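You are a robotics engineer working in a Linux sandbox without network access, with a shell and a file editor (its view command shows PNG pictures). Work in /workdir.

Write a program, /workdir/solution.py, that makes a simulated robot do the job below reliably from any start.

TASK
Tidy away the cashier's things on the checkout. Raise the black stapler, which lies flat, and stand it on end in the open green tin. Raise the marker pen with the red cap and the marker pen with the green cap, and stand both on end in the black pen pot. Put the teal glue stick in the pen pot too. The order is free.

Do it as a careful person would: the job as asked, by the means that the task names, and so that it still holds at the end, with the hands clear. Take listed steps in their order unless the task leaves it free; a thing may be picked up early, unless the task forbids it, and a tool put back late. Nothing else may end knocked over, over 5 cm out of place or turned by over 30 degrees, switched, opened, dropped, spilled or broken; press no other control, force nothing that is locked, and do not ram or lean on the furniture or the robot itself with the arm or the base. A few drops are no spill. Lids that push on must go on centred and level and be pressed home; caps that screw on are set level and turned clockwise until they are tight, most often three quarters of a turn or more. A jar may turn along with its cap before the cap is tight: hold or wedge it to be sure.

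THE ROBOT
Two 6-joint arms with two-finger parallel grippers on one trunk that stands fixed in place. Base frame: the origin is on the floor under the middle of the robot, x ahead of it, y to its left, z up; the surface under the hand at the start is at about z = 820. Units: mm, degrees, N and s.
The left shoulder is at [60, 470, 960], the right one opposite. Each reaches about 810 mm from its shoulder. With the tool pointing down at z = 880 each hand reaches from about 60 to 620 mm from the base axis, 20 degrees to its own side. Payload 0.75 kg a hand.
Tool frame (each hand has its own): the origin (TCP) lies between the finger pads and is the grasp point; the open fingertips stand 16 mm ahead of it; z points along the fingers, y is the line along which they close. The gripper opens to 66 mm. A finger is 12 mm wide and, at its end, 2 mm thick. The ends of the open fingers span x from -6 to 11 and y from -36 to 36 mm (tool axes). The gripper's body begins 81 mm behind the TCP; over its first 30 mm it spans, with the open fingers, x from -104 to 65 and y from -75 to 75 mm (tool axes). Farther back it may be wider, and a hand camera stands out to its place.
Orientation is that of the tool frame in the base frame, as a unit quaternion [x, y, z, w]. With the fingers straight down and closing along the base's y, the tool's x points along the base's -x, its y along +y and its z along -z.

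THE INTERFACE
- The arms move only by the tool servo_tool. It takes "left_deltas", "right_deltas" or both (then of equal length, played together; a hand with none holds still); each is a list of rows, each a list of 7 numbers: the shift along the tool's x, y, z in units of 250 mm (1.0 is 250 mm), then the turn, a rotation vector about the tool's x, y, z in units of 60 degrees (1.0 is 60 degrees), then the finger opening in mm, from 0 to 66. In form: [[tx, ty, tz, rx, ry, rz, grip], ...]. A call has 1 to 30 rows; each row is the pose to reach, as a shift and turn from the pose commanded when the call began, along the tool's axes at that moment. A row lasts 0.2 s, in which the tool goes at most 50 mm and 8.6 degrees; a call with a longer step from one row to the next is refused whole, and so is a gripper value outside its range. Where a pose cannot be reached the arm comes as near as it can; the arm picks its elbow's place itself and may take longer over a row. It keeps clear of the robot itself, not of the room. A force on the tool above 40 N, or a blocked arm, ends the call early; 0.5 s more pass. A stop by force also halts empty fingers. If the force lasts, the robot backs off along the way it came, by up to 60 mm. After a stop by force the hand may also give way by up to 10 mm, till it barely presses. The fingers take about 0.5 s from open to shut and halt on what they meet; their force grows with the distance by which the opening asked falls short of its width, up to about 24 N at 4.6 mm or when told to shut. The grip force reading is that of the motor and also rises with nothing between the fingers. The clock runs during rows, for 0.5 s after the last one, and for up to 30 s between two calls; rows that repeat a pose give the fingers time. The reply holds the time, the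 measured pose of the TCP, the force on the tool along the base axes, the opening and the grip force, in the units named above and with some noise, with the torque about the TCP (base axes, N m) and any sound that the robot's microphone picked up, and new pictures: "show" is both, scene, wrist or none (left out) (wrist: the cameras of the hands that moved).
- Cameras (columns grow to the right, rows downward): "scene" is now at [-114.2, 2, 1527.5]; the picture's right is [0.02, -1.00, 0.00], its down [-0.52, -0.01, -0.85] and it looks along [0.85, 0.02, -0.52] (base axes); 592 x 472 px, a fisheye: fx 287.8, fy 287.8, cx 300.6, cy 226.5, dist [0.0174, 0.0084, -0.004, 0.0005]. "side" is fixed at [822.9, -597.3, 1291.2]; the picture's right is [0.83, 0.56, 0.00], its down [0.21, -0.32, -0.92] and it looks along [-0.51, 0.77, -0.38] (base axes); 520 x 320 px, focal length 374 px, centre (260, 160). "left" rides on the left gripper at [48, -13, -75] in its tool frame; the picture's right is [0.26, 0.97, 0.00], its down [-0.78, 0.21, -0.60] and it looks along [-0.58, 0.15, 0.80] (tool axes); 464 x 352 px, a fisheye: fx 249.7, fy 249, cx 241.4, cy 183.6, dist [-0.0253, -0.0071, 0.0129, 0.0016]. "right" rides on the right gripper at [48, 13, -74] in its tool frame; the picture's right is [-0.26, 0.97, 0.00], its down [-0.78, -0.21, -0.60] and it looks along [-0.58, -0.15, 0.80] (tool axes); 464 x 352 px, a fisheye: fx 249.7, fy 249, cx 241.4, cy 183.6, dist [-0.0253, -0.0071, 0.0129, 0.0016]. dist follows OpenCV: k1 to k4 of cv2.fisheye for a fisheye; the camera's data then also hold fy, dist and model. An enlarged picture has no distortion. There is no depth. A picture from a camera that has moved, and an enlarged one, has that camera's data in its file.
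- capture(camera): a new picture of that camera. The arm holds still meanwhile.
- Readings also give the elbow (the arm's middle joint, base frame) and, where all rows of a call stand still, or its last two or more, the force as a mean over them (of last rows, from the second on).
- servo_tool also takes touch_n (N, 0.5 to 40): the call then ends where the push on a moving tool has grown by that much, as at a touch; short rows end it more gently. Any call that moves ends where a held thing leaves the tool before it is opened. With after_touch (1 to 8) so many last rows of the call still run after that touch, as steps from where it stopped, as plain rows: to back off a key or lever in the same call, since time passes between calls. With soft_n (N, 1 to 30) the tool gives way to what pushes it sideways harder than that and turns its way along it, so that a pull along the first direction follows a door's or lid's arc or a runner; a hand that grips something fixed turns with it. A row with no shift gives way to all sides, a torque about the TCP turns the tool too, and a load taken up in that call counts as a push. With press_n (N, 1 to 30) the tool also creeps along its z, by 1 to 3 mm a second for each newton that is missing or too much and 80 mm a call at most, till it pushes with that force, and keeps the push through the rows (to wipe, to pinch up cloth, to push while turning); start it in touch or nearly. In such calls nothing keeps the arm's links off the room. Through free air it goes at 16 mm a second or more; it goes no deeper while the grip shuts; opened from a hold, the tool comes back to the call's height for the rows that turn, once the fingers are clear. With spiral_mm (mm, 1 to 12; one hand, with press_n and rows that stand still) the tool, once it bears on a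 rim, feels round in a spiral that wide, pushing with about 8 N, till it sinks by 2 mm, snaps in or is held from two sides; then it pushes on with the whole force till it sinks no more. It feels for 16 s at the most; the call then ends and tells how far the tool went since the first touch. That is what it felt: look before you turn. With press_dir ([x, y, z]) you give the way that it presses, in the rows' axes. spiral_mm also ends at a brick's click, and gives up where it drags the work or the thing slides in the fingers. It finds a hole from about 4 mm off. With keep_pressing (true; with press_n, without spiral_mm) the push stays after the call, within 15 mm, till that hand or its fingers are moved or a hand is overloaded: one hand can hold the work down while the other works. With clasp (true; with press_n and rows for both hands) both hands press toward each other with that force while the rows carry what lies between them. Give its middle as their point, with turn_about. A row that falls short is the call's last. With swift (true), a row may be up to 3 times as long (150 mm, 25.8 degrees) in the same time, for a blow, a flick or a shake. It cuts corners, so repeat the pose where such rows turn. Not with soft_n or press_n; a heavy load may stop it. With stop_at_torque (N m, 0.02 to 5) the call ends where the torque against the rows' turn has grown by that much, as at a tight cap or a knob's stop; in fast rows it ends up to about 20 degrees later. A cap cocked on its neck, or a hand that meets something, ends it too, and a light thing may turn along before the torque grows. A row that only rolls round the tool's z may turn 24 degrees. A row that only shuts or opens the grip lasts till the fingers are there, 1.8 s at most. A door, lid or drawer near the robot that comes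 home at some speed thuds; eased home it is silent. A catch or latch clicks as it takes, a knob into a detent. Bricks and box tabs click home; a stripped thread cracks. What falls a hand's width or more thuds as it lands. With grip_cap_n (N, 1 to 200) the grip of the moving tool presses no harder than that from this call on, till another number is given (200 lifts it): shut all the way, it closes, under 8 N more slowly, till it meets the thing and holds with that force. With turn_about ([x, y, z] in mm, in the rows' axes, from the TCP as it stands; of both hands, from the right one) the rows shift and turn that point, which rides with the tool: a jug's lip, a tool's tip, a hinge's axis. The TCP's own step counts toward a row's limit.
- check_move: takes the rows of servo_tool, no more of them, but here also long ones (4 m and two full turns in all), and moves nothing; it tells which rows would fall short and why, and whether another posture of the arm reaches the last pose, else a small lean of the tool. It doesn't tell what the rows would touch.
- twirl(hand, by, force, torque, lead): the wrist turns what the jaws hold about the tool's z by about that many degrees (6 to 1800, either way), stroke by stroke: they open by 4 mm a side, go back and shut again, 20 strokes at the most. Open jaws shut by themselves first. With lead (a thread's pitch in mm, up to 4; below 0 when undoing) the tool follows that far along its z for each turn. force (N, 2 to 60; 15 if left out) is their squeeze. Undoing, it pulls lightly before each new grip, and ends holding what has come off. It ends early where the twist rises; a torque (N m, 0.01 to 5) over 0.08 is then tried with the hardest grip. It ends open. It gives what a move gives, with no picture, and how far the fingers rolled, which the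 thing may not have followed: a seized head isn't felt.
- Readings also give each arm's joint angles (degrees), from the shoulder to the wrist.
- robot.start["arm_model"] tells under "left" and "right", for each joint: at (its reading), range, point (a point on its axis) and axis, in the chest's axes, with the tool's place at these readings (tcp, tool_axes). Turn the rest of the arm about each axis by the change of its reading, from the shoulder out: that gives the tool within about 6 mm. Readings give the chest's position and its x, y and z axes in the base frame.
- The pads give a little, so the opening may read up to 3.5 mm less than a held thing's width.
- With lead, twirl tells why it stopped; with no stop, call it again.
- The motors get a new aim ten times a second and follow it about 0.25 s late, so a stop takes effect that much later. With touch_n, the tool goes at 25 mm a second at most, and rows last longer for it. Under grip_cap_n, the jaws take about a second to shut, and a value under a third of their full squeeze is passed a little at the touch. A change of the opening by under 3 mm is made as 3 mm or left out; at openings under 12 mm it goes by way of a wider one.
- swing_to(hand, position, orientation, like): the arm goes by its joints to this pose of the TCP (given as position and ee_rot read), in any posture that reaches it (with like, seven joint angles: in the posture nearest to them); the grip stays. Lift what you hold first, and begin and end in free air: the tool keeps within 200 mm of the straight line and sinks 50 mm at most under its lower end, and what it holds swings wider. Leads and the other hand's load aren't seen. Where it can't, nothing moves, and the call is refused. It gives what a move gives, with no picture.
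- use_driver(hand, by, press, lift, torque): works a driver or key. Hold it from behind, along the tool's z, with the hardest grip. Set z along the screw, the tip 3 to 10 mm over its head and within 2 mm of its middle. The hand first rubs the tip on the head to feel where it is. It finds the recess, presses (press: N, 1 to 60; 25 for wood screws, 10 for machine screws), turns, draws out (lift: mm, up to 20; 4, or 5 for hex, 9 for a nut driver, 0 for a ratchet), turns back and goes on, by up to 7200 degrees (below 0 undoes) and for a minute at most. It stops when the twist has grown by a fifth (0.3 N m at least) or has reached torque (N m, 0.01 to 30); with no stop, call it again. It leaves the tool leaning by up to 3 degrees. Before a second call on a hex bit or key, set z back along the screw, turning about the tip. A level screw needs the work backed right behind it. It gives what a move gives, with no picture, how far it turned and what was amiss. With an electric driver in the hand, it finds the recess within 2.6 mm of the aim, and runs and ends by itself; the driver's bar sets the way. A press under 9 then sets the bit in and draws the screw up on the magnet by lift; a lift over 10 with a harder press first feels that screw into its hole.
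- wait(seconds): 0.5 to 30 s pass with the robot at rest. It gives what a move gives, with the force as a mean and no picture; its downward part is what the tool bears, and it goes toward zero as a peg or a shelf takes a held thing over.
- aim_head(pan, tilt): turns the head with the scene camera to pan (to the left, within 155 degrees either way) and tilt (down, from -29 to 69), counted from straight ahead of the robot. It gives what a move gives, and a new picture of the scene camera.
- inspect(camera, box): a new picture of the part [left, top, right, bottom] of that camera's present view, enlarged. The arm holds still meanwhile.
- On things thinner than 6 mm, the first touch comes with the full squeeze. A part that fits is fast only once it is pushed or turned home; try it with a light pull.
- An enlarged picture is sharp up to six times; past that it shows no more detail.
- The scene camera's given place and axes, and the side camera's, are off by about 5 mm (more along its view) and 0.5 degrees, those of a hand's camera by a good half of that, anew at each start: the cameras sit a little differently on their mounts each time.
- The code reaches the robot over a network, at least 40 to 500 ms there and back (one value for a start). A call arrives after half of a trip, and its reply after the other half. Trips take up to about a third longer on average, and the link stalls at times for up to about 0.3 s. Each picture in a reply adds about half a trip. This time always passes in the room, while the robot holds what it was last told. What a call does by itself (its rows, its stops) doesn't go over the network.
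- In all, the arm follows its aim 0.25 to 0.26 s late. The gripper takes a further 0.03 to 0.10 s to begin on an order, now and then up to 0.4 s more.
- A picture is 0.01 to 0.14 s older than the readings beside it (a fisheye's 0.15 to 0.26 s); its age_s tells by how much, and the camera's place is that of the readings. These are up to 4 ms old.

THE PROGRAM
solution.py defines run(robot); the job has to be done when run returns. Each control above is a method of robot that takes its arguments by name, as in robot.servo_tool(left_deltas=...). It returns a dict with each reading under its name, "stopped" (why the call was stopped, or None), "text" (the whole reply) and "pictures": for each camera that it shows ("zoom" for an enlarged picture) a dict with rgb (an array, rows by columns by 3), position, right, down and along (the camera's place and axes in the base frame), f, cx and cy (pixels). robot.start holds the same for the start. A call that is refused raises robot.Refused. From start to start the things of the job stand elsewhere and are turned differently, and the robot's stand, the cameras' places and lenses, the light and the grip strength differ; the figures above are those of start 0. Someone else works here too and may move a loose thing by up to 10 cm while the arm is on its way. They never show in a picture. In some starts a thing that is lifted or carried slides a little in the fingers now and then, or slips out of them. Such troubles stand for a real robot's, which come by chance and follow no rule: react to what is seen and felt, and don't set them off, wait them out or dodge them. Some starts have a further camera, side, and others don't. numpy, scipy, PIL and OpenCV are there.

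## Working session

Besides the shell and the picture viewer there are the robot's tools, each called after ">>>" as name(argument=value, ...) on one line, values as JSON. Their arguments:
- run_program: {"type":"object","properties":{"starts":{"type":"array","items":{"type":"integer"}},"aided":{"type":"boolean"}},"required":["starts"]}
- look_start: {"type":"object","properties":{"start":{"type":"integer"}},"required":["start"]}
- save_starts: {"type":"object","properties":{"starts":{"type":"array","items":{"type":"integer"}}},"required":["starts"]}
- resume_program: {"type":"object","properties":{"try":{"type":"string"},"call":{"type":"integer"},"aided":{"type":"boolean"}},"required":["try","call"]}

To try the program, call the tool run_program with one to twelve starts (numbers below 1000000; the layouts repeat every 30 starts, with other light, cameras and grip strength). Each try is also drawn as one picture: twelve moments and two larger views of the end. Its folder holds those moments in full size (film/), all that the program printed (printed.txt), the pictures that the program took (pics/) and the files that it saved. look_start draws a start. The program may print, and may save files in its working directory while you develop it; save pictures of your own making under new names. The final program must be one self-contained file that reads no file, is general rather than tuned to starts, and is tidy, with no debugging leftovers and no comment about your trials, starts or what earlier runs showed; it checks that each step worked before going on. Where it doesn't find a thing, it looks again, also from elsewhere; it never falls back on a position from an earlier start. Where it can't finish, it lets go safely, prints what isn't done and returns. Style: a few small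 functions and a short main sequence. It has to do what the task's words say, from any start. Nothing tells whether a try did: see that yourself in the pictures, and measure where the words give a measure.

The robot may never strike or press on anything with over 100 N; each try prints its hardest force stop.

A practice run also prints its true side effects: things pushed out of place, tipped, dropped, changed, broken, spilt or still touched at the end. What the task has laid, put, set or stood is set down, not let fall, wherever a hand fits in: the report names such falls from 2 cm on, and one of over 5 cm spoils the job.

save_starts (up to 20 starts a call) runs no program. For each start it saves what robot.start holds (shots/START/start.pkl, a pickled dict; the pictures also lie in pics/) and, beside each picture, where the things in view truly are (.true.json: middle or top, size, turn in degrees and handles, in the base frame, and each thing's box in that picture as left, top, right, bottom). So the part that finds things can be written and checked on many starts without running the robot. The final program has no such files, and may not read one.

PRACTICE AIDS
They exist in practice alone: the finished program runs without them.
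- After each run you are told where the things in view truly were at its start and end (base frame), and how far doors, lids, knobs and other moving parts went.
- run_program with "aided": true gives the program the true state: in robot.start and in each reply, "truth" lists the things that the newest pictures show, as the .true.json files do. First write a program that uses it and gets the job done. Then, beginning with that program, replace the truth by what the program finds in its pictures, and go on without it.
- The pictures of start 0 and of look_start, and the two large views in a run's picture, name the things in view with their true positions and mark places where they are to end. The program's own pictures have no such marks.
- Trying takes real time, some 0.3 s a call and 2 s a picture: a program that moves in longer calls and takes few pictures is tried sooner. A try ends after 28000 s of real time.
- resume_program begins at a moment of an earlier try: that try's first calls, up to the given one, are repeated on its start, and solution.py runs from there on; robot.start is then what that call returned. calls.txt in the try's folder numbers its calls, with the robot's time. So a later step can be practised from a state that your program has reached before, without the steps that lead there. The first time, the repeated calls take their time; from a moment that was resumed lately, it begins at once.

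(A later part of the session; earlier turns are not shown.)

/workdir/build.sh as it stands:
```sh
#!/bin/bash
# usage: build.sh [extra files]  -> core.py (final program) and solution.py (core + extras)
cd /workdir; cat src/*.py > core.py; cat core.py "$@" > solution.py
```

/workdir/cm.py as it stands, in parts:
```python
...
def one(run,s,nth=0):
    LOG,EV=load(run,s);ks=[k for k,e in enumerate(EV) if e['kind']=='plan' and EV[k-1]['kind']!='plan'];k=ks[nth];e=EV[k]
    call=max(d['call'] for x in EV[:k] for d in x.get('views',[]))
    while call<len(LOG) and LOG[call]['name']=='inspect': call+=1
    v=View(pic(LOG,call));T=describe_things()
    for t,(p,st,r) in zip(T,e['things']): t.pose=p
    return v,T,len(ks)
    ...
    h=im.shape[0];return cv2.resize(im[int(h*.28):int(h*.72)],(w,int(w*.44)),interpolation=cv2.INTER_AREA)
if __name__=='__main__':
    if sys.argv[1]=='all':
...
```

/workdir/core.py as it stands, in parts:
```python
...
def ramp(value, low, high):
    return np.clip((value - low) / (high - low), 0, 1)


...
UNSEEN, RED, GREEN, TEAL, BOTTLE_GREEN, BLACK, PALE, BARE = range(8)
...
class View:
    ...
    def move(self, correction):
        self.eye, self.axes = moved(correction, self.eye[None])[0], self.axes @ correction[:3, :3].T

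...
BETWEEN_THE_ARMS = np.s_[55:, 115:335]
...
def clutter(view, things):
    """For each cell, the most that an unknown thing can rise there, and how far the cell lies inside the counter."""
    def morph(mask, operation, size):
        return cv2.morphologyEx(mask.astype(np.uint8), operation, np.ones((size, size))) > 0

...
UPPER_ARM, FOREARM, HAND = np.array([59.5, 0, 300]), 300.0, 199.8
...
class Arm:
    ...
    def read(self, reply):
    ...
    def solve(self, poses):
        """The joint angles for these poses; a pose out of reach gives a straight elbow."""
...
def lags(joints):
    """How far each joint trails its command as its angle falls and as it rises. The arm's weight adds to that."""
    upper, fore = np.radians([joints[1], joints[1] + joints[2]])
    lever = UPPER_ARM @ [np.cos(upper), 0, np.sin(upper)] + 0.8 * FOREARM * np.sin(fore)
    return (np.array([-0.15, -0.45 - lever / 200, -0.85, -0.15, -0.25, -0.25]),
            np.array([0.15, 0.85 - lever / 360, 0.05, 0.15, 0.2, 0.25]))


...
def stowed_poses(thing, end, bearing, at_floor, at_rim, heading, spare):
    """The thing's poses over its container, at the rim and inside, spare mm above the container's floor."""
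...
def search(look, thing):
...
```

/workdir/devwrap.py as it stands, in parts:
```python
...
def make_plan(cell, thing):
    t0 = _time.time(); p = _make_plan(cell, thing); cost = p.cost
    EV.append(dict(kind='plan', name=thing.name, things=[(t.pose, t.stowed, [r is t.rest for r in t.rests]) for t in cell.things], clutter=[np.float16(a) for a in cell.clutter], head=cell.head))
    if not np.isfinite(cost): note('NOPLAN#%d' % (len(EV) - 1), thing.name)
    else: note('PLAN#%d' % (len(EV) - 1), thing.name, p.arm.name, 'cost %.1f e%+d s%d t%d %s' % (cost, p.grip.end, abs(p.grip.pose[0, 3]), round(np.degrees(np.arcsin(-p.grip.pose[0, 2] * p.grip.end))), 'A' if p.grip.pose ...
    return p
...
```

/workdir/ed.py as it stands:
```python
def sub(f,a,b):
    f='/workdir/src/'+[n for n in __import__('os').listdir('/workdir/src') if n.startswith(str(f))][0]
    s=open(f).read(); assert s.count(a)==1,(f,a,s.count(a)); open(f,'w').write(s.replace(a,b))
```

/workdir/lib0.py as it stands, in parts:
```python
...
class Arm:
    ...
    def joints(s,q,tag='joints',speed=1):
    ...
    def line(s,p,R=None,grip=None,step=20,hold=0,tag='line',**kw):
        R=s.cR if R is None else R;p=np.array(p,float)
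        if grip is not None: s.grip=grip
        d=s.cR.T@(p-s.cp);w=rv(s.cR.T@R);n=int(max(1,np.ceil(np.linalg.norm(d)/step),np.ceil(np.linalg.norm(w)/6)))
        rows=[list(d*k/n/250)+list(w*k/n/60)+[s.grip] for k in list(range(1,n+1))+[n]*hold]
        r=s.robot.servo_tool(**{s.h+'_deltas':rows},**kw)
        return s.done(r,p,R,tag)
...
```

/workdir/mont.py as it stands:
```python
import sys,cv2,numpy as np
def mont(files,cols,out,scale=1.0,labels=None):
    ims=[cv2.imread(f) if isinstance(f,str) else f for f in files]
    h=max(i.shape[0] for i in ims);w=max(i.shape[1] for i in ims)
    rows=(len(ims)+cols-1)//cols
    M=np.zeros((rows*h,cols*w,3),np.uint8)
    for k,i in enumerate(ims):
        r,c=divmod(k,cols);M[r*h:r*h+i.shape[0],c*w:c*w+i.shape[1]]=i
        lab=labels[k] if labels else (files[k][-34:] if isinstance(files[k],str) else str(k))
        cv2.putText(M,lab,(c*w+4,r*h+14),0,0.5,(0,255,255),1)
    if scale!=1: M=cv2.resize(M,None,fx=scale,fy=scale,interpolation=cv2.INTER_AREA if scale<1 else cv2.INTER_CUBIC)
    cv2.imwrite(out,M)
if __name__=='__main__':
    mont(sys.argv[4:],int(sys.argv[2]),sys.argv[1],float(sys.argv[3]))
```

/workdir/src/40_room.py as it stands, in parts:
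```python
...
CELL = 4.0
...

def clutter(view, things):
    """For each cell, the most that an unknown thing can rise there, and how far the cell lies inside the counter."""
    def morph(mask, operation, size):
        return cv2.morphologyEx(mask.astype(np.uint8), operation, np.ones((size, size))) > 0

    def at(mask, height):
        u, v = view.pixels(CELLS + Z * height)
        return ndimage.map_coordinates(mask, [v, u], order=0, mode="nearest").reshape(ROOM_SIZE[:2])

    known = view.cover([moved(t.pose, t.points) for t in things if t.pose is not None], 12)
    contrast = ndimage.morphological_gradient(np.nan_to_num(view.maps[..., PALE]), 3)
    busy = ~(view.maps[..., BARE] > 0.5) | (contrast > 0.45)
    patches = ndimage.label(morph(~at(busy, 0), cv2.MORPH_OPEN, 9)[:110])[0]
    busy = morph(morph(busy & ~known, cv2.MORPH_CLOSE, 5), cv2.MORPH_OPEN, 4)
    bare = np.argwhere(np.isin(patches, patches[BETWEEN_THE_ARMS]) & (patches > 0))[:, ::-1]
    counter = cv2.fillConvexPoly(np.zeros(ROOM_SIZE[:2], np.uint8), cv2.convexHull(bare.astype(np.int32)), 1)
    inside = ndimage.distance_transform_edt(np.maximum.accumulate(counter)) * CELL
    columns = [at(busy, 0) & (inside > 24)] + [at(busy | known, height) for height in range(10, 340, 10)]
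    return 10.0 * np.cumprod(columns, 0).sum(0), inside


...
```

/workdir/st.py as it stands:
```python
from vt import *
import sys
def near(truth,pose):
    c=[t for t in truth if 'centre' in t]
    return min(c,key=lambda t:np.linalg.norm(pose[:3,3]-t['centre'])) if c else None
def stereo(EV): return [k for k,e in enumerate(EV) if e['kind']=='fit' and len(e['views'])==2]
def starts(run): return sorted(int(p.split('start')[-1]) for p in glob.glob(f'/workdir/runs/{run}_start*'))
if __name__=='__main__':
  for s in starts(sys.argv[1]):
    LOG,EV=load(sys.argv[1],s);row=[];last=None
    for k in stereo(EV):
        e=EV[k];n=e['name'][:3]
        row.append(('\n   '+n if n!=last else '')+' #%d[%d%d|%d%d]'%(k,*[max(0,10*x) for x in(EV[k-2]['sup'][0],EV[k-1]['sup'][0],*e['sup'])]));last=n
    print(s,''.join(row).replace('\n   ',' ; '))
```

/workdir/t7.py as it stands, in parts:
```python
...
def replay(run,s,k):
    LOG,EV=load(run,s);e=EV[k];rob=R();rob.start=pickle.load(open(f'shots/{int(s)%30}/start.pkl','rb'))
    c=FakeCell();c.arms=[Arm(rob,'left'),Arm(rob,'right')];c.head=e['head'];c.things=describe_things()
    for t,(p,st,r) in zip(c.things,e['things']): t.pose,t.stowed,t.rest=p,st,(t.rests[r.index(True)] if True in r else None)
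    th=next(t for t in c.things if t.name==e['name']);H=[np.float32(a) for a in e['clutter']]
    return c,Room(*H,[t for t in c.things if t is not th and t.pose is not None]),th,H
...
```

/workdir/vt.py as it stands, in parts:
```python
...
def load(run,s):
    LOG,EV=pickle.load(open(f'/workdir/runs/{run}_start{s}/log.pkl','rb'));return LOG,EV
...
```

```bash
cd /workdir && cat show.sh; ./show.sh 020 52 170 | head -90
```

```text
#!/bin/bash
# usage: show.sh run start  -> compact dev log
grep -v "find#" runs/$1_start$2/dev.txt | grep -v "fit#[0-9]* \(green tin\|pen pot\)" | sed 's/  */ /g; s/\[ /[/g' | cut -c1-${3:-150}
 5.0 c19 PLAN#9 stapler left cost 32.2 e-1 s38 t-7 B r4 y0 [0. 0. 0. 300. -1.] 3.2s
 32.2 c22 fit#10 stapler d [-3.3 -16.1 3.7] rot [2.3 -0.7 2. ] sup [0.79] err [-5.7 -9.9 17.7] tilt 0 yaw 106.0
 34.4 c23 settle l n 1 goal [405.1 39.4 896.2] err [-0.5 0.2 2. ] rot 0.3 e2 0.18 F [-14.0, 18.1, -2.2] w 66.0
 34.4 c24 fit#11 stapler d [0.5 0.9 -3.2] rot [-0.4 1.8 0.7] sup [0.78] err [-5.3 -9. 14.5] tilt 0 yaw 106.0
 35.9 c25 settle l n 1 goal [415.3 20.4 876.9] err [-0.3 0.9 2.5] rot 0.3 e2 0.49 F [-15.6, 20.0, -1.8] w 66.0
 36.9 c26 settle l n 1 goal [418.1 14.4 868.2] err [-0.2 1. -0.3] rot 0.2 e2 0.73 BEAR F [-15.0, 20.1, -1.2] w 66.0
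 39.3 c28 grip l 0 w 31.9 f 32.5
 50.9 c34 fit#14 stapler d [-7.5 -24.8 -7. ] rot [1.7 -6.8 -0.1] sup [0.43, 0.59] err [-14.1 16.6 3.5] tilt 90 yaw 20.0
 50.9 c34 fit#15 stapler d [-7.7 -25.2 -6.8] rot [1.2 -6.5 1.2] sup [0.38, 0.35] err [-14.3 16.2 3.7] tilt 90 yaw 20.0
 54.4 c35 STOP stopped in row 4 (left hand): the force on the tool passed its limit at 40 N (the readings are from after the stop); the commanded pose is now the measured
 54.4 c35 SETBACK stopped in row 4 (left hand): the force on the tool passed its limit at 40 N (the readings are from after the stop)
 54.4 c37 fit#18 stapler d [1.5 1. -5.3] rot [0. -0.5 0.5] sup [0.38, 0.57] err [-12.8 17.7 1.5] tilt 87 yaw 127.0
 54.4 c37 fit#19 stapler d [4. 0.9 -1.1] rot [-0.9 -10.1 -7. ] sup [0.39, 0.2] err [-10.3 17.6 5.8] tilt 87 yaw 127.0
 59.1 c39 settle l n 2 goal [613. -29.7 1065. ] err [-0.9 1.3 14.1] rot 1.5 e2 0.80 BEAR F [3.5, -3.5, 2.1] w 32.0
 59.1 c41 fit#22 stapler d [6. -1.7 -0.7] rot [0.1 0.9 -7.3] sup [0.67, 0.5] err [-6. 15.7 -0.2] tilt 91 yaw -129.0
 59.1 c41 fit#23 stapler d [-0.5 -0.9 1.1] rot [0.4 1.3 1.6] sup [0.31, 0.31] err [-12.5 16.4 1.7] tilt 91 yaw -129.0
 64.1 c43 settle l n 2 goal [606.9 -27.9 1065.9] err [-1.1 -0. 2.2] rot 0.2 e2 0.25 F [9.2, -5.9, -0.5] w 32.0
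 64.1 c45 fit#26 stapler d [-2.1 0.4 1.4] rot [-0.4 0.5 -8.7] sup [0.64, 0.49] err [-8.3 16.3 1.8] tilt 90 yaw -149.0
 64.1 c45 fit#27 stapler d [-2.1 0.5 5.5] rot [-0.2 -7.9 -8.4] sup [0.44, 0.2] err [-8.3 16.4 5.8] tilt 90 yaw -149.0
 67.1 c46 settle l n 1 goal [608.4 -28.1 1064.7] err [-3. -1.3 11.7] rot 1.1 e2 1.05 BEAR F [-17.8, 14.9, -2.4] w 32.0
 68.8 c47 settle l n 1 goal [608.4 -28.1 1036.7] err [-1.5 -1.5 19. ] rot 1.9 e2 0.87 BEAR F [3.7, -3.6, 4.8] w 32.0
 68.8 c47 SETBACK the stapler stops short of the floor
 71.0 c48 settle l n 1 goal [608.4 -28.1 1084.7] err [-1.5 1. 11.1] rot 1.1 e2 -1.66 F [0.8, -1.1, -12.1] w 32.0
 71.0 c50 fit#30 stapler d [-12. 0.6 4.8] rot [0.9 -3.7 3.3] sup [0.53, 0.5] err [-20. 16.8 7.2] tilt 90 yaw -57.0
 71.0 c50 fit#31 stapler d [-6.2 0.2 9.2] rot [-0.7 -16.2 -7.4] sup [0.45, 0.25] err [-14.2 16.4 11.5] tilt 90 yaw -57.0
 74.5 c51 settle l n 1 goal [623.2 -28.1 1081.9] err [-3.3 1.2 20.2] rot 1.7 e2 1.46 BEAR F [-21.6, 16.9, -1.7] w 32.0
 74.5 c53 fit#34 stapler d [6. -0.4 -2.6] rot [-0.3 1.7 1. ] sup [0.55, 0.54] err [-15.2 16.6 6.5] tilt 90 yaw -153.0
 74.5 c53 fit#35 stapler d [3.9 -0.3 -3.2] rot [-0.9 2.4 1.4] sup [0.37, 0.34] err [-17.3 16.7 5.9] tilt 90 yaw -153.0
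 78.1 c54 settle l n 1 goal [616. -28.3 1061.2] err [-1.5 0.4 16.9] rot 1.5 e2 0.89 BEAR F [5.0, -3.6, 2.9] w 32.0
 78.1 c56 fit#38 stapler d [4.6 -0.2 -1.4] rot [-0.3 1.5 -8.1] sup [0.67, 0.48] err [-8.9 16.7 3.5] tilt 91 yaw -137.0
 78.1 c56 fit#39 stapler d [-7. 1.4 6.2] rot [-0.3 -0.2 -9.4] sup [0.41, 0.2] err [-20.5 18.4 11.1] tilt 91 yaw -137.0
 84.2 c59 settle l n 3 goal [609.7 -28. 1063.2] err [-0.4 0.8 8.2] rot 0.8 e2 1.06 BEAR F [2.9, -1.5, 3.3] w 32.0
 84.2 c61 fit#42 stapler d [-4.7 -0.3 0.9] rot [0.3 0. 2.2] sup [0.46, 0.54] err [-14.1 16.5 4.4] tilt 91 yaw -125.0
 84.2 c61 fit#43 stapler d [-5.1 -0. 0.9] rot [0.3 -0. 1.7] sup [0.29, 0.33] err [-14.5 16.7 4.4] tilt 91 yaw -125.0
 87.1 c62 settle l n 1 goal [613.7 -27.6 1062. ] err [-0.6 -1.4 5. ] rot 0.6 e2 1.09 BEAR F [-21.0, 15.2, -0.4] w 32.0
 88.7 c63 settle l n 1 goal [613.7 -27.6 1034. ] err [-1.2 0.1 19.7] rot 1.8 e2 1.11 BEAR F [3.2, -3.0, 3.1] w 32.0
 88.7 c63 SETBACK the stapler stops short of the floor
 90.9 c64 settle l n 1 goal [613.7 -27.6 1082. ] err [-1.2 1. 10. ] rot 1.2 e2 -1.85 F [1.1, -1.0, -11.7] w 32.0
 101.0 c67 settle l n 1 goal [444.7 27.8 884.6] err [1.4 -3.9 16.2] rot 1.9 e2 1.26 BEAR F [2.7, -4.2, 3.8] w 32.1
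 103.2 c69 grip l 64 w 64.1 f 0.0
 117.4 c82 PLAN#50 stapler left cost 49.3 e-1 s38 t-7 B r4 y0 [0. 0. 0. 324. 9.] 3.1s
 117.4 c82 PLAN#51 glue stick right cost 4.0 e+1 s42 t63 A r0 y0 [75. 21. 13. 72. -1.] 8.9s
 138.9 c84 fit#52 glue stick d [4.9 1. -5.6] rot [4.6 -2.7 -2. ] sup [0.81] err [2.1 3.7 -5.1] tilt 0 yaw 169.0
 141.0 c85 settle r n 1 goal [450.4 -366.6 949.3] err [-0.1 -1.1 -0.5] rot 0.4 e2 -0.00 F [3.0, -0.5, 7.1] w 58.0
 141.0 c86 fit#53 glue stick d [-1.4 2.1 -0.6] rot [-2.2 0.9 -0.5] sup [0.89] err [0.7 5.7 -5.7] tilt 0 yaw 169.0
 142.6 c87 settle r n 1 goal [459.3 -346. 933. ] err [-0.7 -0. 0.3] rot 0.1 e2 0.12 F [-13.7, -2.5, -0.8] w 58.0
 143.6 c88 settle r n 1 goal [462.6 -341. 923.1] err [0.2 0.2 0. ] rot 0.4 e2 0.13 F [-13.7, -4.5, 0.5] w 58.0
 144.6 c89 settle r n 1 goal [462.6 -341. 918.1] err [-0.2 1.5 0.3] rot 0.3 e2 0.22 F [3.3, 1.1, 6.5] w 58.0
 145.4 c90 settle r n 1 goal [462.6 -341. 915.1] err [-0.2 0.8 -0.1] rot 0.2 e2 0.20 F [3.1, 1.0, 6.8] w 58.0
 146.2 c91 settle r n 1 goal [462.6 -341. 912.1] err [0.2 0.3 0.3] rot 0.2 e2 0.18 F [2.6, -0.1, 7.6] w 58.0
 147.0 c92 settle r n 1 goal [462.6 -341. 909.1] err [-0.3 0.3 -0.5] rot 0.1 e2 0.17 F [3.7, 2.9, 7.5] w 58.0
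 148.4 c93 grip r 0 w 23.8 f 33.2
 155.9 c98 fit#56 glue stick d [-6.5 -0.2 5.8] rot [2.9 3.6 6. ] sup [0.88, 0.84] err [-3.7 2.9 2.4] tilt 6 yaw -171.0
 159.3 c99 settle r n 1 goal [446.5 -80.2 1013.4] err [-0.7 -0.5 0.3] rot 0.3 e2 0.13 F [2.9, 1.8, 7.2] w 23.3
 159.3 c101 fit#59 glue stick d [1.1 -0.9 0.2] rot [-1.5 -0.3 3. ] sup [0.85, 0.82] err [-3. 3.6 2.9] tilt 4 yaw -172.0
 162.2 c102 settle r n 1 goal [445.8 -80.2 1013. ] err [-0.7 0.3 -1.8] rot 0.4 e2 -2.23 F [17.4, 16.8, 3.3] w 23.3
 164.4 c103 settle r n 1 goal [445.8 -80.2 985. ] err [0.1 0. 0.1] rot 0.3 e2 -0.03 F [2.6, 3.6, 6.8] w 23.3
 166.2 c104 settle r n 1 goal [447.9 -72.5 921. ] err [-0.1 -0.9 0.2] rot 0.4 e2 0.23 F [4.5, 2.5, 6.6] w 23.2
 167.0 c105 settle r n 1 goal [447.9 -72.5 916. ] err [-1.4 0.6 -3.5] rot 0.7 e2 -0.15 F [-4.4, -4.0, 4.0] w 23.2
 167.8 c106 settle r n 1 goal [447.9 -72.5 910. ] err [0.1 1.9 2.2] rot 0.4 e2 -0.17 F [3.2, 3.2, 6.5] w 23.2
 170.2 c109 settle r n 3 goal [447.9 -72.5 907. ] err [-0.3 0.5 4.7] rot 0.6 e2 0.89 BEAR F [6.9, 8.1, 12.2] w 23.3
 173.2 c112 grip r 36 w 35.8 f 0.0
 176.8 c113 settle r n 1 goal [438. -97. 1042.7] err [-0.2 0.8 -2.9] rot 0.5 e2 -2.50 F [-0.7, -0.4, -10.6] w 36.2
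 189.5 c123 inside#64 glue stick x [0.1 -0.1 10. ] sup 0.69 err [-1.7 3.6 0.5] tilt 0 yaw -167.0
 189.5 c126 PLAN#67 stapler left cost 46.9 e-1 s38 t-7 B r4 y0 [0. 0. 0. 324. 9.] 7.5s
 189.5 c126 PLAN#68 red marker right cost 8.8 e+1 s47 t14 A r24 y0 [165. 16. 23. 108. -1.] 4.7s
 213.4 c129 fit#69 red marker d [8.4 2. 4.1] rot [-2.6 -1.8 4.8] sup [0.81] err [6.1 4.9 4.1] tilt 0 yaw 116.0
 215.6 c130 settle r n 1 goal [587. -207. 892.9] err [-2. 0.4 1.3] rot 0.3 e2 0.34 F [-18.3, -10.7, 0.7] w 52.0
 215.6 c131 fit#70 red marker d [-1.3 -0.3 0.6] rot [-0.6 -0.1 0.4] sup [0.78] err [4.8 4.6 4.7] tilt 0 yaw 116.0
 217.2 c132 settle r n 1 goal [602.3 -205.3 867.5] err [0.6 -0.6 1.5] rot 0.1 e2 0.17 F [-9.6, -5.6, 2.6] w 52.0
 218.2 c133 settle r n 1 goal [607.3 -204.6 857.1] err [-1.6 -0.5 -1.3] rot 0.4 e2 0.33 F [-19.3, -10.8, 1.2] w 52.0
 219.0 c134 settle r n 1 goal [607.3 -204.6 852.1] err [0.5 1.8 0.9] rot 0.3 e2 0.28 F [-21.1, -11.3, 1.4] w 52.0
 220.0 c135 settle r n 1 goal [607.3 -204.6 849.1] err [-0.6 0.8 -1.7] rot 0.2 e2 0.07 F [-3.2, -1.5, 3.9] w 52.0
 220.8 c136 settle r n 1 goal [607.3 -204.6 846.1] err [-0.5 0.6 1.3] rot 0.2 e2 0.12 F [-0.6, 0.7, 4.5] w 52.0
 221.6 c137 settle r n 1 goal [607.3 -204.6 843.1] err [1.7 0.5 4.6] rot 0.7 e2 0.32 F [4.0, 3.6, 9.5] w 52.2
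 223.0 c138 grip r 32 w 32.2 f 0.2
 223.8 c139 settle r n 1 goal [607.3 -204.6 843.1] err [1.2 -0.2 -0.1] rot 0.5 e2 -0.09 F [8.5, 5.4, 8.6] w 31.8
 224.6 c140 settle r n 1 goal [607.3 -204.6 840.1] err [1.2 -0.5 2.6] rot 0.4 e2 0.17 F [13.4, 8.4, 9.2] w 31.5
 225.4 c141 settle r n 1 goal [607.3 -204.6 837.1] err [1.5 -0.3 5.7] rot 0.6 e2 0.79 BEAR F [12.5, 8.2, 15.3] w 32.1
 227.6 c143 grip r 0 w 19.1 f 33.1
 237.6 c149 fit#73 red marker d [-0.3 0.3 4.8] rot [0.8 5.3 -2.7] sup [0.74, 0.63] err [-3.4 1.3 -0. ] tilt 89 yaw 80.0
 240.7 c150 settle r n 1 goal [416.3 -87.1 1038.7] err [0.5 -0.6 -0.5] rot 0.5 e2 -0.24 F [3.5, 0.7, 6.2] w 19.0
 240.7 c152 fit#76 red marker d [-0.5 0.2 2.8] rot [-0. -0.6 -3.9] sup [0.77, 0.57] err [-4.7 2. 3.7] tilt 85 yaw 153.0
 243.2 c153 settle r n 1 goal [417.1 -87.6 1035.8] err [-0.2 0.8 -2.8] rot 0.3 e2 -0.07 F [3.8, 0.5, 5.8] w 19.0
 244.6 c154 settle r n 1 goal [417.1 -87.6 1007.8] err [-0.1 0.7 -1.3] rot 0.5 e2 -0.07 F [4.1, 1.4, 5.7] w 19.0
 246.4 c155 settle r n 1 goal [417.1 -87.6 943.8] err [-1.3 -0.1 -0.5] rot 0.7 e2 0.12 F [4.0, 1.1, 4.6] w 19.0
 247.2 c156 settle r n 1 goal [417.1 -87.6 938.8] err [-0. 0.4 -0.8] rot 0.4 e2 0.09 F [3.6, 2.0, 5.1] w 19.0
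 248.0 c157 settle r n 1 goal [417.1 -87.6 935.8] err [-0. -0.1 -0.7] rot 0.2 e2 0.11 F [-1.6, 1.4, 4.6] w 19.0
 248.8 c158 settle r n 1 goal [417.1 -87.6 932.8] err [0.2 -0.1 2.3] rot 0.2 e2 0.46 F [-2.0, -0.7, 6.9] w 19.0
 249.6 c159 settle r n 1 goal [417.1 -87.6 929.8] err [0.5 -0.6 5.4] rot 0.8 e2 0.77 BEAR F [-8.4, -3.0, 10.2] w 19.0
```

```bash
cd /workdir && python3 - <<'E'
from ed import sub
sub(40,"bare = np.argwhere(np.isin(patches, patches[BETWEEN_THE_ARMS]) & (patches > 0))[:, ::-1]","bare = np.argwhere(patches == np.bincount(patches.ravel())[1:].argmax() + 1)[:, ::-1]")
sub(40,"BETWEEN_THE_ARMS = np.s_[55:, 115:335]\n","")
sub(40,"""    busy = ~(view.maps[..., BARE] > 0.5) | (contrast > 0.45)
""","""    busy = (~(view.maps[..., BARE] > 0.5) | (contrast > 0.45)) & ~known
""")
sub(40,"morph(morph(busy & ~known, cv2.MORPH_CLOSE, 5)","morph(morph(busy, cv2.MORPH_CLOSE, 5)")
E
./build.sh devwrap.py; python3 cm.py all 017 018 019 020 | awk '{printf "%s | ", $0; if (NR%3==0) print ""}'
```

```text
017 1 [-744  668  260  280  296]  | 017 2 [-780  636  304  268  232]  | 017 6 [-780  696  220  208  200]  | 
017 7 [-780  780  324  300  280]  | 017 8 [-776  716  276  260  244]  | 017 10 [-780  688  240  224  208]  | 
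017 11 [-776  708  236  244  264]  | 017 12 [-656  668  228  252  272]  | 017 19 [-780  648  288  268  248]  | 
017 22 [-776  680  328  356  384]  | 018 33 [-780  768  284  268  248]  | 018 34 [-776  788  256  236  220]  | 
018 35 [-780  728  212  208  208]  | 018 38 [-776  736  280  268  256]  | 018 44 [-780  548  284  244  204] !! [-780  544  284  244  204] [-780  552  284  244  204] | 
018 46 [-780  756  296  256  228] !! [-780  756  296  256  228] [-780  756  304  272  240] | 018 48 [-780  688  240  248  252]  | 018 53 [-776  748  336  296  260]  | 
018 54 [-772  696  236  248  264]  | 018 55 [-732  652  224  220  216]  | 018 57 [-772  728  260  284  304]  | 
018 58 [-760  488  260  288  320] !! [-760  488  260  288  320] [-760  488  264  292  320] | 019 60 [-780  744  268  256  244]  | 019 69 [-780  724  220  228  236]  | 
019 71 [-780  680  220  224  240]  | 019 75 [-776  756  280  256  232]  | 019 81 [-760  644  208  220  240]  | 
019 88 [-768  500  228  212  200] !! [-768  492  228  212  200] [-768  500  272  300  336] | 020 42 [-768  676  236  256  276]  | 020 43 [-752  668  248  268  288]  | 
020 47 [-760  736  204  204  200]  | 020 49 [-776  640  288  264  236]  | 020 50 [-768  624  260  244  228]  | 
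020 52 [-780  668  308  332  356]  | 020 56 [-720  668  228  228  232]  | 020 59 [-744  684  244  264  284]  | 
020 61 [-780  672  252  272  288]  | 020 64 [-776  792  256  240  224]  | 020 67 [-780  792  316  296  276]  | 
020 68 [-780  752  280  272  260]  | 
```

```bash
cd /workdir && python3 - <<'E'
from cm import *
n=one('019','88')[2]
for k in range(n):
    H,ins=clutter(*one('019','88',k)[:2]);print(k,[int(np.argmax(ins[:,j]>0)*4+100) for j in (150,225,300)],end='; ')
E
python3 cm.py 019:88:0 019:88:1 018:46:0 019:88:3
```

```text
0 [228, 212, 200]; 1 [228, 212, 200]; 2 [228, 212, 200]; 3 [272, 300, 336]; 4 [272, 300, 336]; 
```

View /workdir/view/a.png

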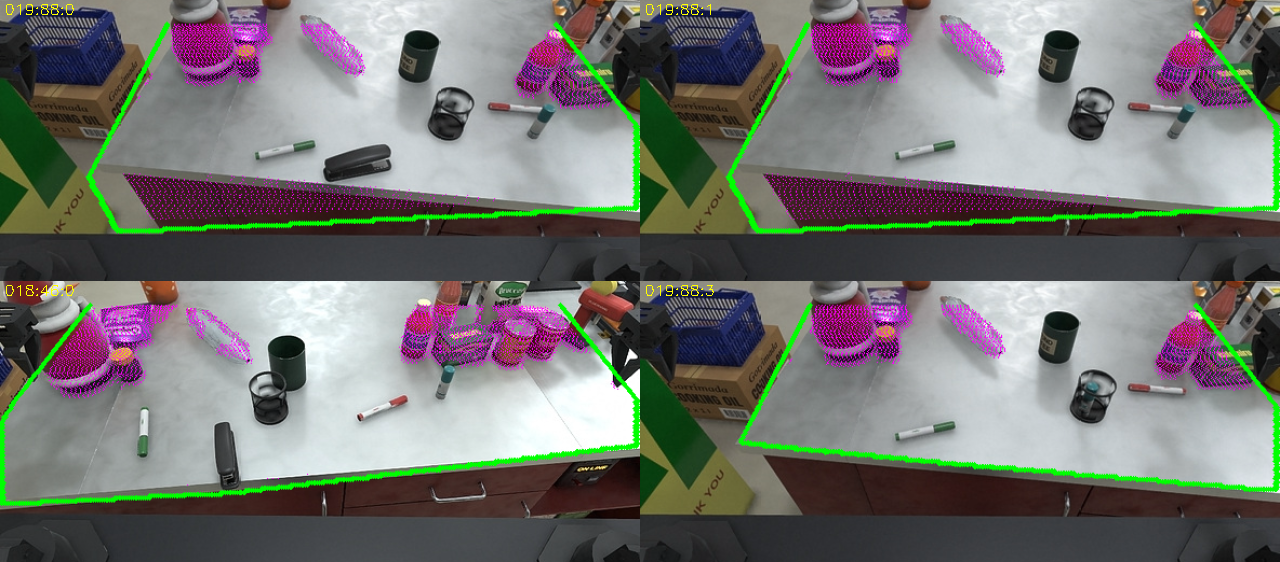

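```bash
cd /workdir && python3 - <<'E'
from ed import sub
sub(40,'''def clutter(view, things):
    """For each cell, the most that an unknown thing can rise there, and how far the cell lies inside the counter."""
    def morph(mask, operation, size):
        return cv2.morphologyEx(mask.astype(np.uint8), operation, np.ones((size, size))) > 0

''','''def morph(mask, operation, size):
    return cv2.morphologyEx(mask.astype(np.uint8), operation, np.ones((size, size))) > 0


def counter_depth(bare):
    """How far each cell lies inside the counter, which is the biggest bare patch and has a straight front edge."""
    patches = ndimage.label(morph(bare, cv2.MORPH_OPEN, 9)[:110])[0]
    patch = patches == np.bincount(patches.ravel())[1:].argmax() + 1
    middle, cells = np.arange(130, 320), np.argwhere(patch.T).astype(np.int32)
    front = np.poly1d(np.polyfit(middle, patch.argmax(0)[middle], 1))
    hull = cv2.convexHull(cells[cells[:, 1] >= front(cells[:, 0])])
    counter = cv2.fillConvexPoly(np.zeros(bare.shape, np.uint8), hull, 1)
    return ndimage.distance_transform_edt(np.maximum.accumulate(counter)) * CELL


def clutter(view, things):
    """For each cell, the most that an unknown thing can rise there, and how far the cell lies inside the counter."""
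''')
s=open('src/40_room.py').read()
a=s.index("    patches = ndimage.label(morph(~at(busy, 0)");b=s.index("    columns = [at(busy, 0)")
s=s[:a]+'''    inside = counter_depth(~at(busy, 0))
    busy = morph(morph(busy, cv2.MORPH_CLOSE, 5), cv2.MORPH_OPEN, 4)
'''+s[b:]
open('src/40_room.py','w').write(s)
E
./build.sh devwrap.py; python3 cm.py all 017 018 019 020 | sed 's/  */ /g' | awk '{printf "%s | ", $0; if (NR%4==0) print ""}'
```

```text
017 1 [-744 668 264 280 300]  | 017 2 [-780 636 308 276 240]  | 017 6 [-780 696 220 212 204]  | 017 7 [-780 780 332 316 300]  | 
017 8 [-776 716 284 272 260]  | 017 10 [-780 688 244 232 224]  | 017 11 [-776 708 244 264 280]  | 017 12 [-656 668 236 260 288]  | 
017 19 [-780 648 292 272 252]  | 017 22 [-776 680 336 368 404]  | 018 33 [-780 768 288 272 252]  | 018 34 [-776 788 260 248 232]  | 
018 35 [-780 728 216 220 220]  | 018 38 [-776 736 284 280 276]  | 018 44 [-780 548 292 256 220] !! [-780 544 292 256 220] [-780 552 292 256 220] | 018 46 [-780 756 312 280 252]  | 
018 48 [-780 688 248 256 268]  | 018 53 [-776 748 340 300 264]  | 018 54 [-772 696 240 260 276]  | 018 55 [-732 652 232 228 228]  | 
018 57 [-772 728 268 296 324]  | 018 58 [-760 488 268 296 324] !! [-760 488 268 296 324] [-760 488 268 296 328] | 019 60 [-780 744 272 264 260]  | 019 69 [-780 724 228 236 248]  | 
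019 71 [-780 680 228 244 260]  | 019 75 [-776 756 288 268 252]  | 019 81 [-760 644 220 240 260]  | 019 88 [-768 500 284 300 316] !! [-768 492 276 300 316] [-768 500 284 308 340] | 
020 42 [-768 676 244 268 296]  | 020 43 [-752 668 256 280 304]  | 020 47 [-760 736 212 212 216]  | 020 49 [-776 640 296 272 248]  | 
020 50 [-768 624 264 252 240]  | 020 52 [-780 668 324 356 392]  | 020 56 [-720 668 236 240 244]  | 020 59 [-744 684 248 272 300]  | 
020 61 [-780 672 256 280 304]  | 020 64 [-776 792 260 252 240]  | 020 67 [-780 792 328 312 296]  | 020 68 [-780 752 288 284 280]  | 
```

```bash
cd /workdir && cat > plot.py <<'E'
import numpy as np,cv2
def scatter(x,y,cols,xr,yr,size=(620,480),ticks=None,title=''):
    im=np.full((size[1],size[0],3),255,np.uint8)
    px=lambda v:int(35+(v-xr[0])/(xr[1]-xr[0])*(size[0]-45));py=lambda v:int(size[1]-20-(v-yr[0])/(yr[1]-yr[0])*(size[1]-35))
    for v in np.arange(xr[0],xr[1]+1e-6,xr[2]): cv2.line(im,(px(v),py(yr[0])),(px(v),py(yr[1])),(220,)*3);cv2.putText(im,'%g'%round(v,3),(px(v)-10,size[1]-5),0,.38,(0,0,0),1,cv2.LINE_AA)
    for v in np.arange(yr[0],yr[1]+1e-6,yr[2]): cv2.line(im,(px(xr[0]),py(v)),(px(xr[1]),py(v)),(220,)*3);cv2.putText(im,'%g'%round(v,3),(2,py(v)+4),0,.38,(0,0,0),1,cv2.LINE_AA)
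    for a,b,c in zip(x,y,cols): cv2.circle(im,(px(np.clip(a,*xr[:2])),py(np.clip(b,*yr[:2]))),2,tuple(map(int,c)),-1)
    cv2.putText(im,title,(40,12),0,.42,(0,0,0),1,cv2.LINE_AA);return im
E
cat > an7.py <<'E'
# scatter of shoulder excess lag vs upward force at the end of settles
from vt import *
from st import starts
from plot import scatter
import sys,re
rows=[]
for run in sys.argv[1:]:
  for s in starts(run):
    LOG,EV=load(run,s);name=''
    for l in open(f'runs/{run}_start{s}/dev.txt'):
        m=re.search(r'PLAN#\d+ (\w+)',l)
        if m: name=m.group(1)
        m=re.search(r' c(\d+)\s+settle (.) .*goal \[(.*?)\] err \[(.*?)\].* e2 (\S+) (BEAR)? F \[(.*?)\] w (\S+)',l)
        if m:
            h={'l':'left','r':'right'}[m.group(2)];r=LOG[int(m.group(1))-1]['r'];q=r[h+'_joint angles']
            u,f=np.radians([q[1],q[1]+q[3]]);lever=UPPER_ARM@[np.cos(u),0,np.sin(u)]+.8*FOREARM*np.sin(f)
            held=r[h+'_grasp_force']>10 and 27<float(m.group(8))<50
            reach=np.hypot(r[h+'_position'][0]-60,r[h+'_position'][1]-(470 if h=='left' else -470))
            rows.append((float(m.group(3).split()[2]),float(m.group(4).split()[2]),float(m.group(5)),float(m.group(7).split(',')[2]),lever,s,held,reach))
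R=np.array(rows);R=R[R[:,2]>-.6];np.save('/tmp/R.npy',R)
free=R[:,0]>1020
c=np.where(free[:,None],(0,0,0),np.where(R[:,1:2]>3,(0,0,255),(255,120,0)));c[free&(R[:,6]>0)]=(0,170,0)
k=(R[:,3]<6.5)|free
c2=np.where(R[k,6:7]>0,(0,170,0),(255,120,0));c2[R[k,5]==52]=np.where(R[k,6:7][R[k,5]==52]>0,(0,0,255),(255,0,255))
cv2.imwrite('view/a.png',np.hstack([scatter(R[:,2],R[:,3],c,(-.6,2.2,.2),(-4,22,2),title='Fz vs e2; black free, green free+stapler, red dz>3'),scatter(R[k,7],R[k,2],c2,(200,800,50),(-.6,1.6,.2),title='e2 vs reach (low Fz); green stapler; red/magenta start 52')]))
E
python3 an7.py 018 019 020
```

```text
(no output)
```

View /workdir/view/a.png

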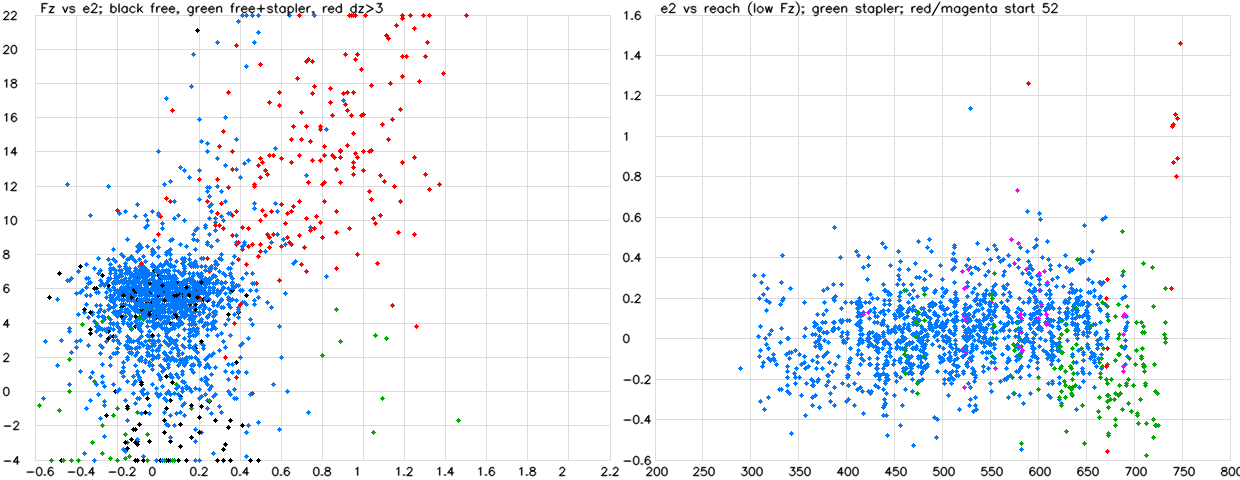

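```bash
cd /workdir && python3 - <<'E'
from ed import sub
sub(50,'''        return self.upthrust > 14 or (self.solve(self.aim) - self.joints - lags(self.joints)[1])[1] > 0.7
''','''        excess = (self.solve(self.aim) - self.joints - lags(self.joints)[1])[1]
        return self.upthrust > 14 or excess > (0.7 if self.upthrust > 6 else 1.8)
''')
sub(50,'''def strain(joints):
    """A cost for postures near the arm's limits, infinite beyond them. In a stretched arm, friction reads as force."""
''','''def friction(joints):
    """The force that the joints' friction can feign. It grows as the arm stretches, and at 40 N it stops a move."""
    elbow, wrist = np.radians([joints[..., 2] - 11, joints[..., 4]])
    return (11 + 1 / np.maximum(np.sin(wrist), 0.1)) / np.sin(elbow / 2)


def strain(joints):
    """A cost for postures near the arm's limits, infinite beyond them."""
''')
sub(50,'''    friction = (11 + 1 / np.maximum(np.sin(bend), 0.1)) / np.sin(np.radians(q[2] - 11) / 2)
    cost = (120 * ramp(friction, 22, 66) ** 2.5 + 4 * ramp(q[2], 145, 165) ** 2 + 16 * ramp(q[4], 35, 5) ** 3
            + 8 * ramp(q[4], 110, 123) ** 2 + 16 * ramp(np.maximum(abs(q[3]), abs(q[5])), 148, 174) ** 2
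            + 16 * ramp(camera_to_forearm, 0.75, 0.92) ** 2 + 8 * ramp(q[1], 60, 70) ** 2)
''','''    cost = (120 * ramp(friction(joints), 22, 66) ** 2.5 + 8 * ramp(q[1], 60, 70) ** 2 + 4 * ramp(q[2], 145, 165) ** 2
            + 16 * ramp(q[4], 35, 5) ** 3 + 8 * ramp(q[4], 110, 123) ** 2
            + 16 * ramp(np.maximum(abs(q[3]), abs(q[5])), 148, 174) ** 2
            + 16 * ramp(camera_to_forearm, 0.75, 0.92) ** 2)
''')
E
./build.sh devwrap.py; cat t6.py
cat > t8.py <<'E'
# replay first stapler plans with a fresh counter map: t8.py run:start ...
from t7 import *
import cm
def desc(p):
    if not np.isfinite(p.cost): return 'none'
    g=p.grip;tool=(p.goal if p.relay else stowed_poses(p.thing,g.end,*p.goal))@g.pose;q=p.arm.solve(tool)
    return '%s %.1f e%+d s%d t%d %s fr pick %.0f goal %.0f q5 %.0f %s'%(p.arm.name[0],p.cost,g.end,abs(g.pose[0,3]),round(np.degrees(np.arcsin(-g.pose[0,2]*g.end))),'A' if g.pose[0,0]*g.end>0 else 'B',friction(p.arm.solve(p.grasp)),friction(q).max(),q[...,4].min(),'RELAY%s'%p.goal[:2,3] if p.relay else '')
if __name__=='__main__':
  for a in sys.argv[1:]:
    run,s=a.split(':');LOG,EV=load(run,s);k=next(k for k,e in enumerate(EV) if e['kind']=='plan')
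    c,room,th,H=replay(run,s,k);c.clutter=clutter(*cm.one(run,s)[:2]);out=[]
    for _ in range(3):
        p=make_plan(c,th);out.append(desc(p))
        if not p.relay: break
        th.pose=p.goal
    print('L%d'%(int(s)%30),'tin',c.things[0].pose[:2,3].round(),' -> '.join(out),flush=True)
E
(python3 t8.py 020:52 020:61 020:67 020:68 018:54 018:57 020:42 020:43 020:47 020:49 020:50 020:56 020:59 020:64 019:60 > /tmp/a1.txt 2>&1 & python3 t8.py 018:33 018:35 018:44 018:46 018:48 018:53 018:55 018:58 019:69 019:71 019:75 019:81 > /tmp/a2.txt 2>&1; wait); cat /tmp/a1.txt /tmp/a2.txt
```

```text
from vt import *
import sys
class FakeCell:
    def other(s,a): return s.arms[a is s.arms[0]]
    room=Cell.room
class R: pass
def setup(s):
    rob=R();rob.start=pickle.load(open(f'shots/{s}/start.pkl','rb'))
    c=FakeCell();c.arms=[Arm(rob,'left'),Arm(rob,'right')];c.head=shift([-123,0,1506]);c.things=describe_things()
    L=layout(s);T=truthposes(L)
    extra={12:(605,5)}
    if 'tin' not in T and s in extra: T['tin']=shift([*extra[s],875])@turn(Y,-90)
    for t in c.things: t.pose=T.get(t.name.replace('green tin','tin'))
    HS=pickle.load(open('/workdir/H.pkl','rb'))
    if s in HS: H,ins=HS[s]
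    else:
        H=np.zeros(ROOM_SIZE[:2],np.float32);ins=np.maximum(CELLS[:,0].reshape(ROOM_SIZE[:2])-230,0)
        for t in L:
            if 'centre' in t and 'size' in t and t['name'] not in('stapler','marker pen','glue stick','pen pot','coffee tin'):
                k=(np.array(t['centre'][:2])-ROOM_CORNER[:2])/4
                cv2.fillConvexPoly(H,cv2.boxPoints(((k[1],k[0]),(t['size'][1]/4,t['size'][0]/4),-t['yaw'])).astype(np.int32),t['size'][2]+40)
    c.clutter=H,ins
    return c,H,ins
def tiltof(g): return int(round(np.degrees(np.arcsin(-g.pose[0,2]*g.end))))
if __name__=='__main__':
  for s in map(int,sys.argv[1:]):
    c,H,ins=setup(s);row=[];t0=time.time()
    if any(t.pose is None for t in c.things): print(s,'missing',[t.name for t in c.things if t.pose is None]);continue
    for t in c.things: t.found=True
    if 1:
        for k in range(8):
            if all(t.stowed for t in c.things[2:]): break
            p=next_plan(c,Cell.undone(c));cost,th,room=p[:3]
            if np.isinf(cost): row.append('NONE');break
            a=p.arm;g=p.grip
            txt='%s %s %4.1f e%+d s%d t%d %s'%(th.name[:3],a.name[0],cost,g.end,abs(g.pose[0,3]),tiltof(g),'A' if g.pose[0,0]*g.end>0 else 'B')
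            txt+='' if p.relay else ' d%d'%p.goal[-1]
            try:
                a.joints=a.solve(a.rest);a.width=50;route(a,room,p.grasp@viewpoint(g))
                a.joints=a.solve(shift(40*Z)@p.grasp);a.width=th.rest.width
                goal=(shift(50*Z)@p.goal if p.relay else stowed_poses(th,g.end,*p.goal)[0])@g.pose
                path=route(a,room,goal,moved(inverse(g.pose),th.points));P=a.forward(path)
                txt+=' r%d y%d'%(abs(np.degrees(np.arcsin(p.grasp[2,1]))).round(),abs(np.degrees(np.arcsin(p.grasp[:3,1]@th.pose[:3,0]))).round())
            except Setback as e: txt+=' NOROUTE'
            row.append(txt+(' RELAY' if p.relay else ''))
            if p.relay: th.pose=p.goal
            else: th.pose=stowed_poses(th,g.end,*p.goal)[2];th.stowed=True
    print('%2d'%s,' | '.join(row),'%.0fs'%(time.time()-t0),flush=True)
L22 tin [608. -65.] l 32.2 e-1 s38 t-7 B fr pick 29 goal 41 q5 27 
L1 tin [637. -44.] r 19.6 e+1 s29 t21 A fr pick 31 goal 36 q5 16 
L7 tin [689. 110.] l 18.9 e-1 s29 t14 A fr pick 29 goal 33 q5 25 
L8 tin [562.   9.] l 3.2 e-1 s20 t21 A fr pick 19 goal 29 q5 37 
L24 tin [462. -53.] l 6.1 e+1 s29 t14 B fr pick 26 goal 25 q5 42 
L27 tin [574. -27.] l 13.9 e+1 s38 t0 B fr pick 31 goal 32 q5 39 
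L12 tin [660. -77.] l 25.5 e+1 s20 t-7 B fr pick 23 goal 20 q5 65 RELAY[370. 120.] -> r 16.5 e-1 s20 t28 A fr pick 31 goal 37 q5 21 
L13 tin [ 611. -112.] r 11.0 e-1 s38 t35 A fr pick 27 goal 28 q5 23 
L17 tin [610.  42.] l 6.3 e+1 s29 t21 B fr pick 15 goal 32 q5 28 
L19 tin [ 638. -117.] l 14.0 e+1 s20 t21 A fr pick 20 goal 19 q5 50 RELAY[370.  60.] -> r 5.4 e-1 s20 t35 B fr pick 22 goal 31 q5 25 
L20 tin [568. -53.] l 15.0 e+1 s29 t7 A fr pick 25 goal 38 q5 35 
L26 tin [ 648. -196.] l 10.9 e+1 s20 t28 A fr pick 21 goal 21 q5 65 RELAY[370.  60.] -> r 1.5 e+1 s20 t28 A fr pick 26 goal 25 q5 28 
L29 tin [ 666. -103.] r 14.7 e-1 s20 t28 A fr pick 29 goal 35 q5 23 
L4 tin [636.  87.] l 4.5 e+1 s29 t14 B fr pick 15 goal 29 q5 35 
L0 tin [584.  22.] l 3.6 e-1 s20 t28 A fr pick 19 goal 30 q5 25 
L3 tin [565.  74.] l 1.5 e-1 s20 t28 A fr pick 19 goal 26 q5 41 
L5 tin [610.   1.] l 9.0 e-1 s29 t14 B fr pick 19 goal 33 q5 26 
L14 tin [ 720. -286.] r 4.5 e-1 s29 t14 A fr pick 18 goal 29 q5 43 
L16 tin [557.  85.] l 1.4 e-1 s20 t28 A fr pick 15 goal 24 q5 41 
L18 tin [453. -62.] r 0.2 e+1 s20 t35 B fr pick 22 goal 21 q5 43 
L23 tin [625. 319.] l 1.5 e-1 s20 t42 A fr pick 14 goal 23 q5 40 
L25 tin [628. -45.] l 16.3 e+1 s20 t49 A fr pick 19 goal 25 q5 32 RELAY[460. -60.] -> r 7.0 e-1 s29 t14 A fr pick 25 goal 30 q5 31 
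L28 tin [ 646. -254.] r 2.2 e-1 s20 t28 A fr pick 17 goal 25 q5 47 
L9 tin [595.  41.] l 5.2 e+1 s20 t21 A fr pick 24 goal 28 q5 27 
L11 tin [471.   1.] l 1.1 e+1 s20 t21 A fr pick 17 goal 23 q5 44 
L15 tin [538.  36.] l 1.9 e+1 s20 t21 A fr pick 15 goal 24 q5 38 
L21 tin [ 537. -126.] r 0.8 e+1 s20 t42 A fr pick 24 goal 23 q5 31 
```

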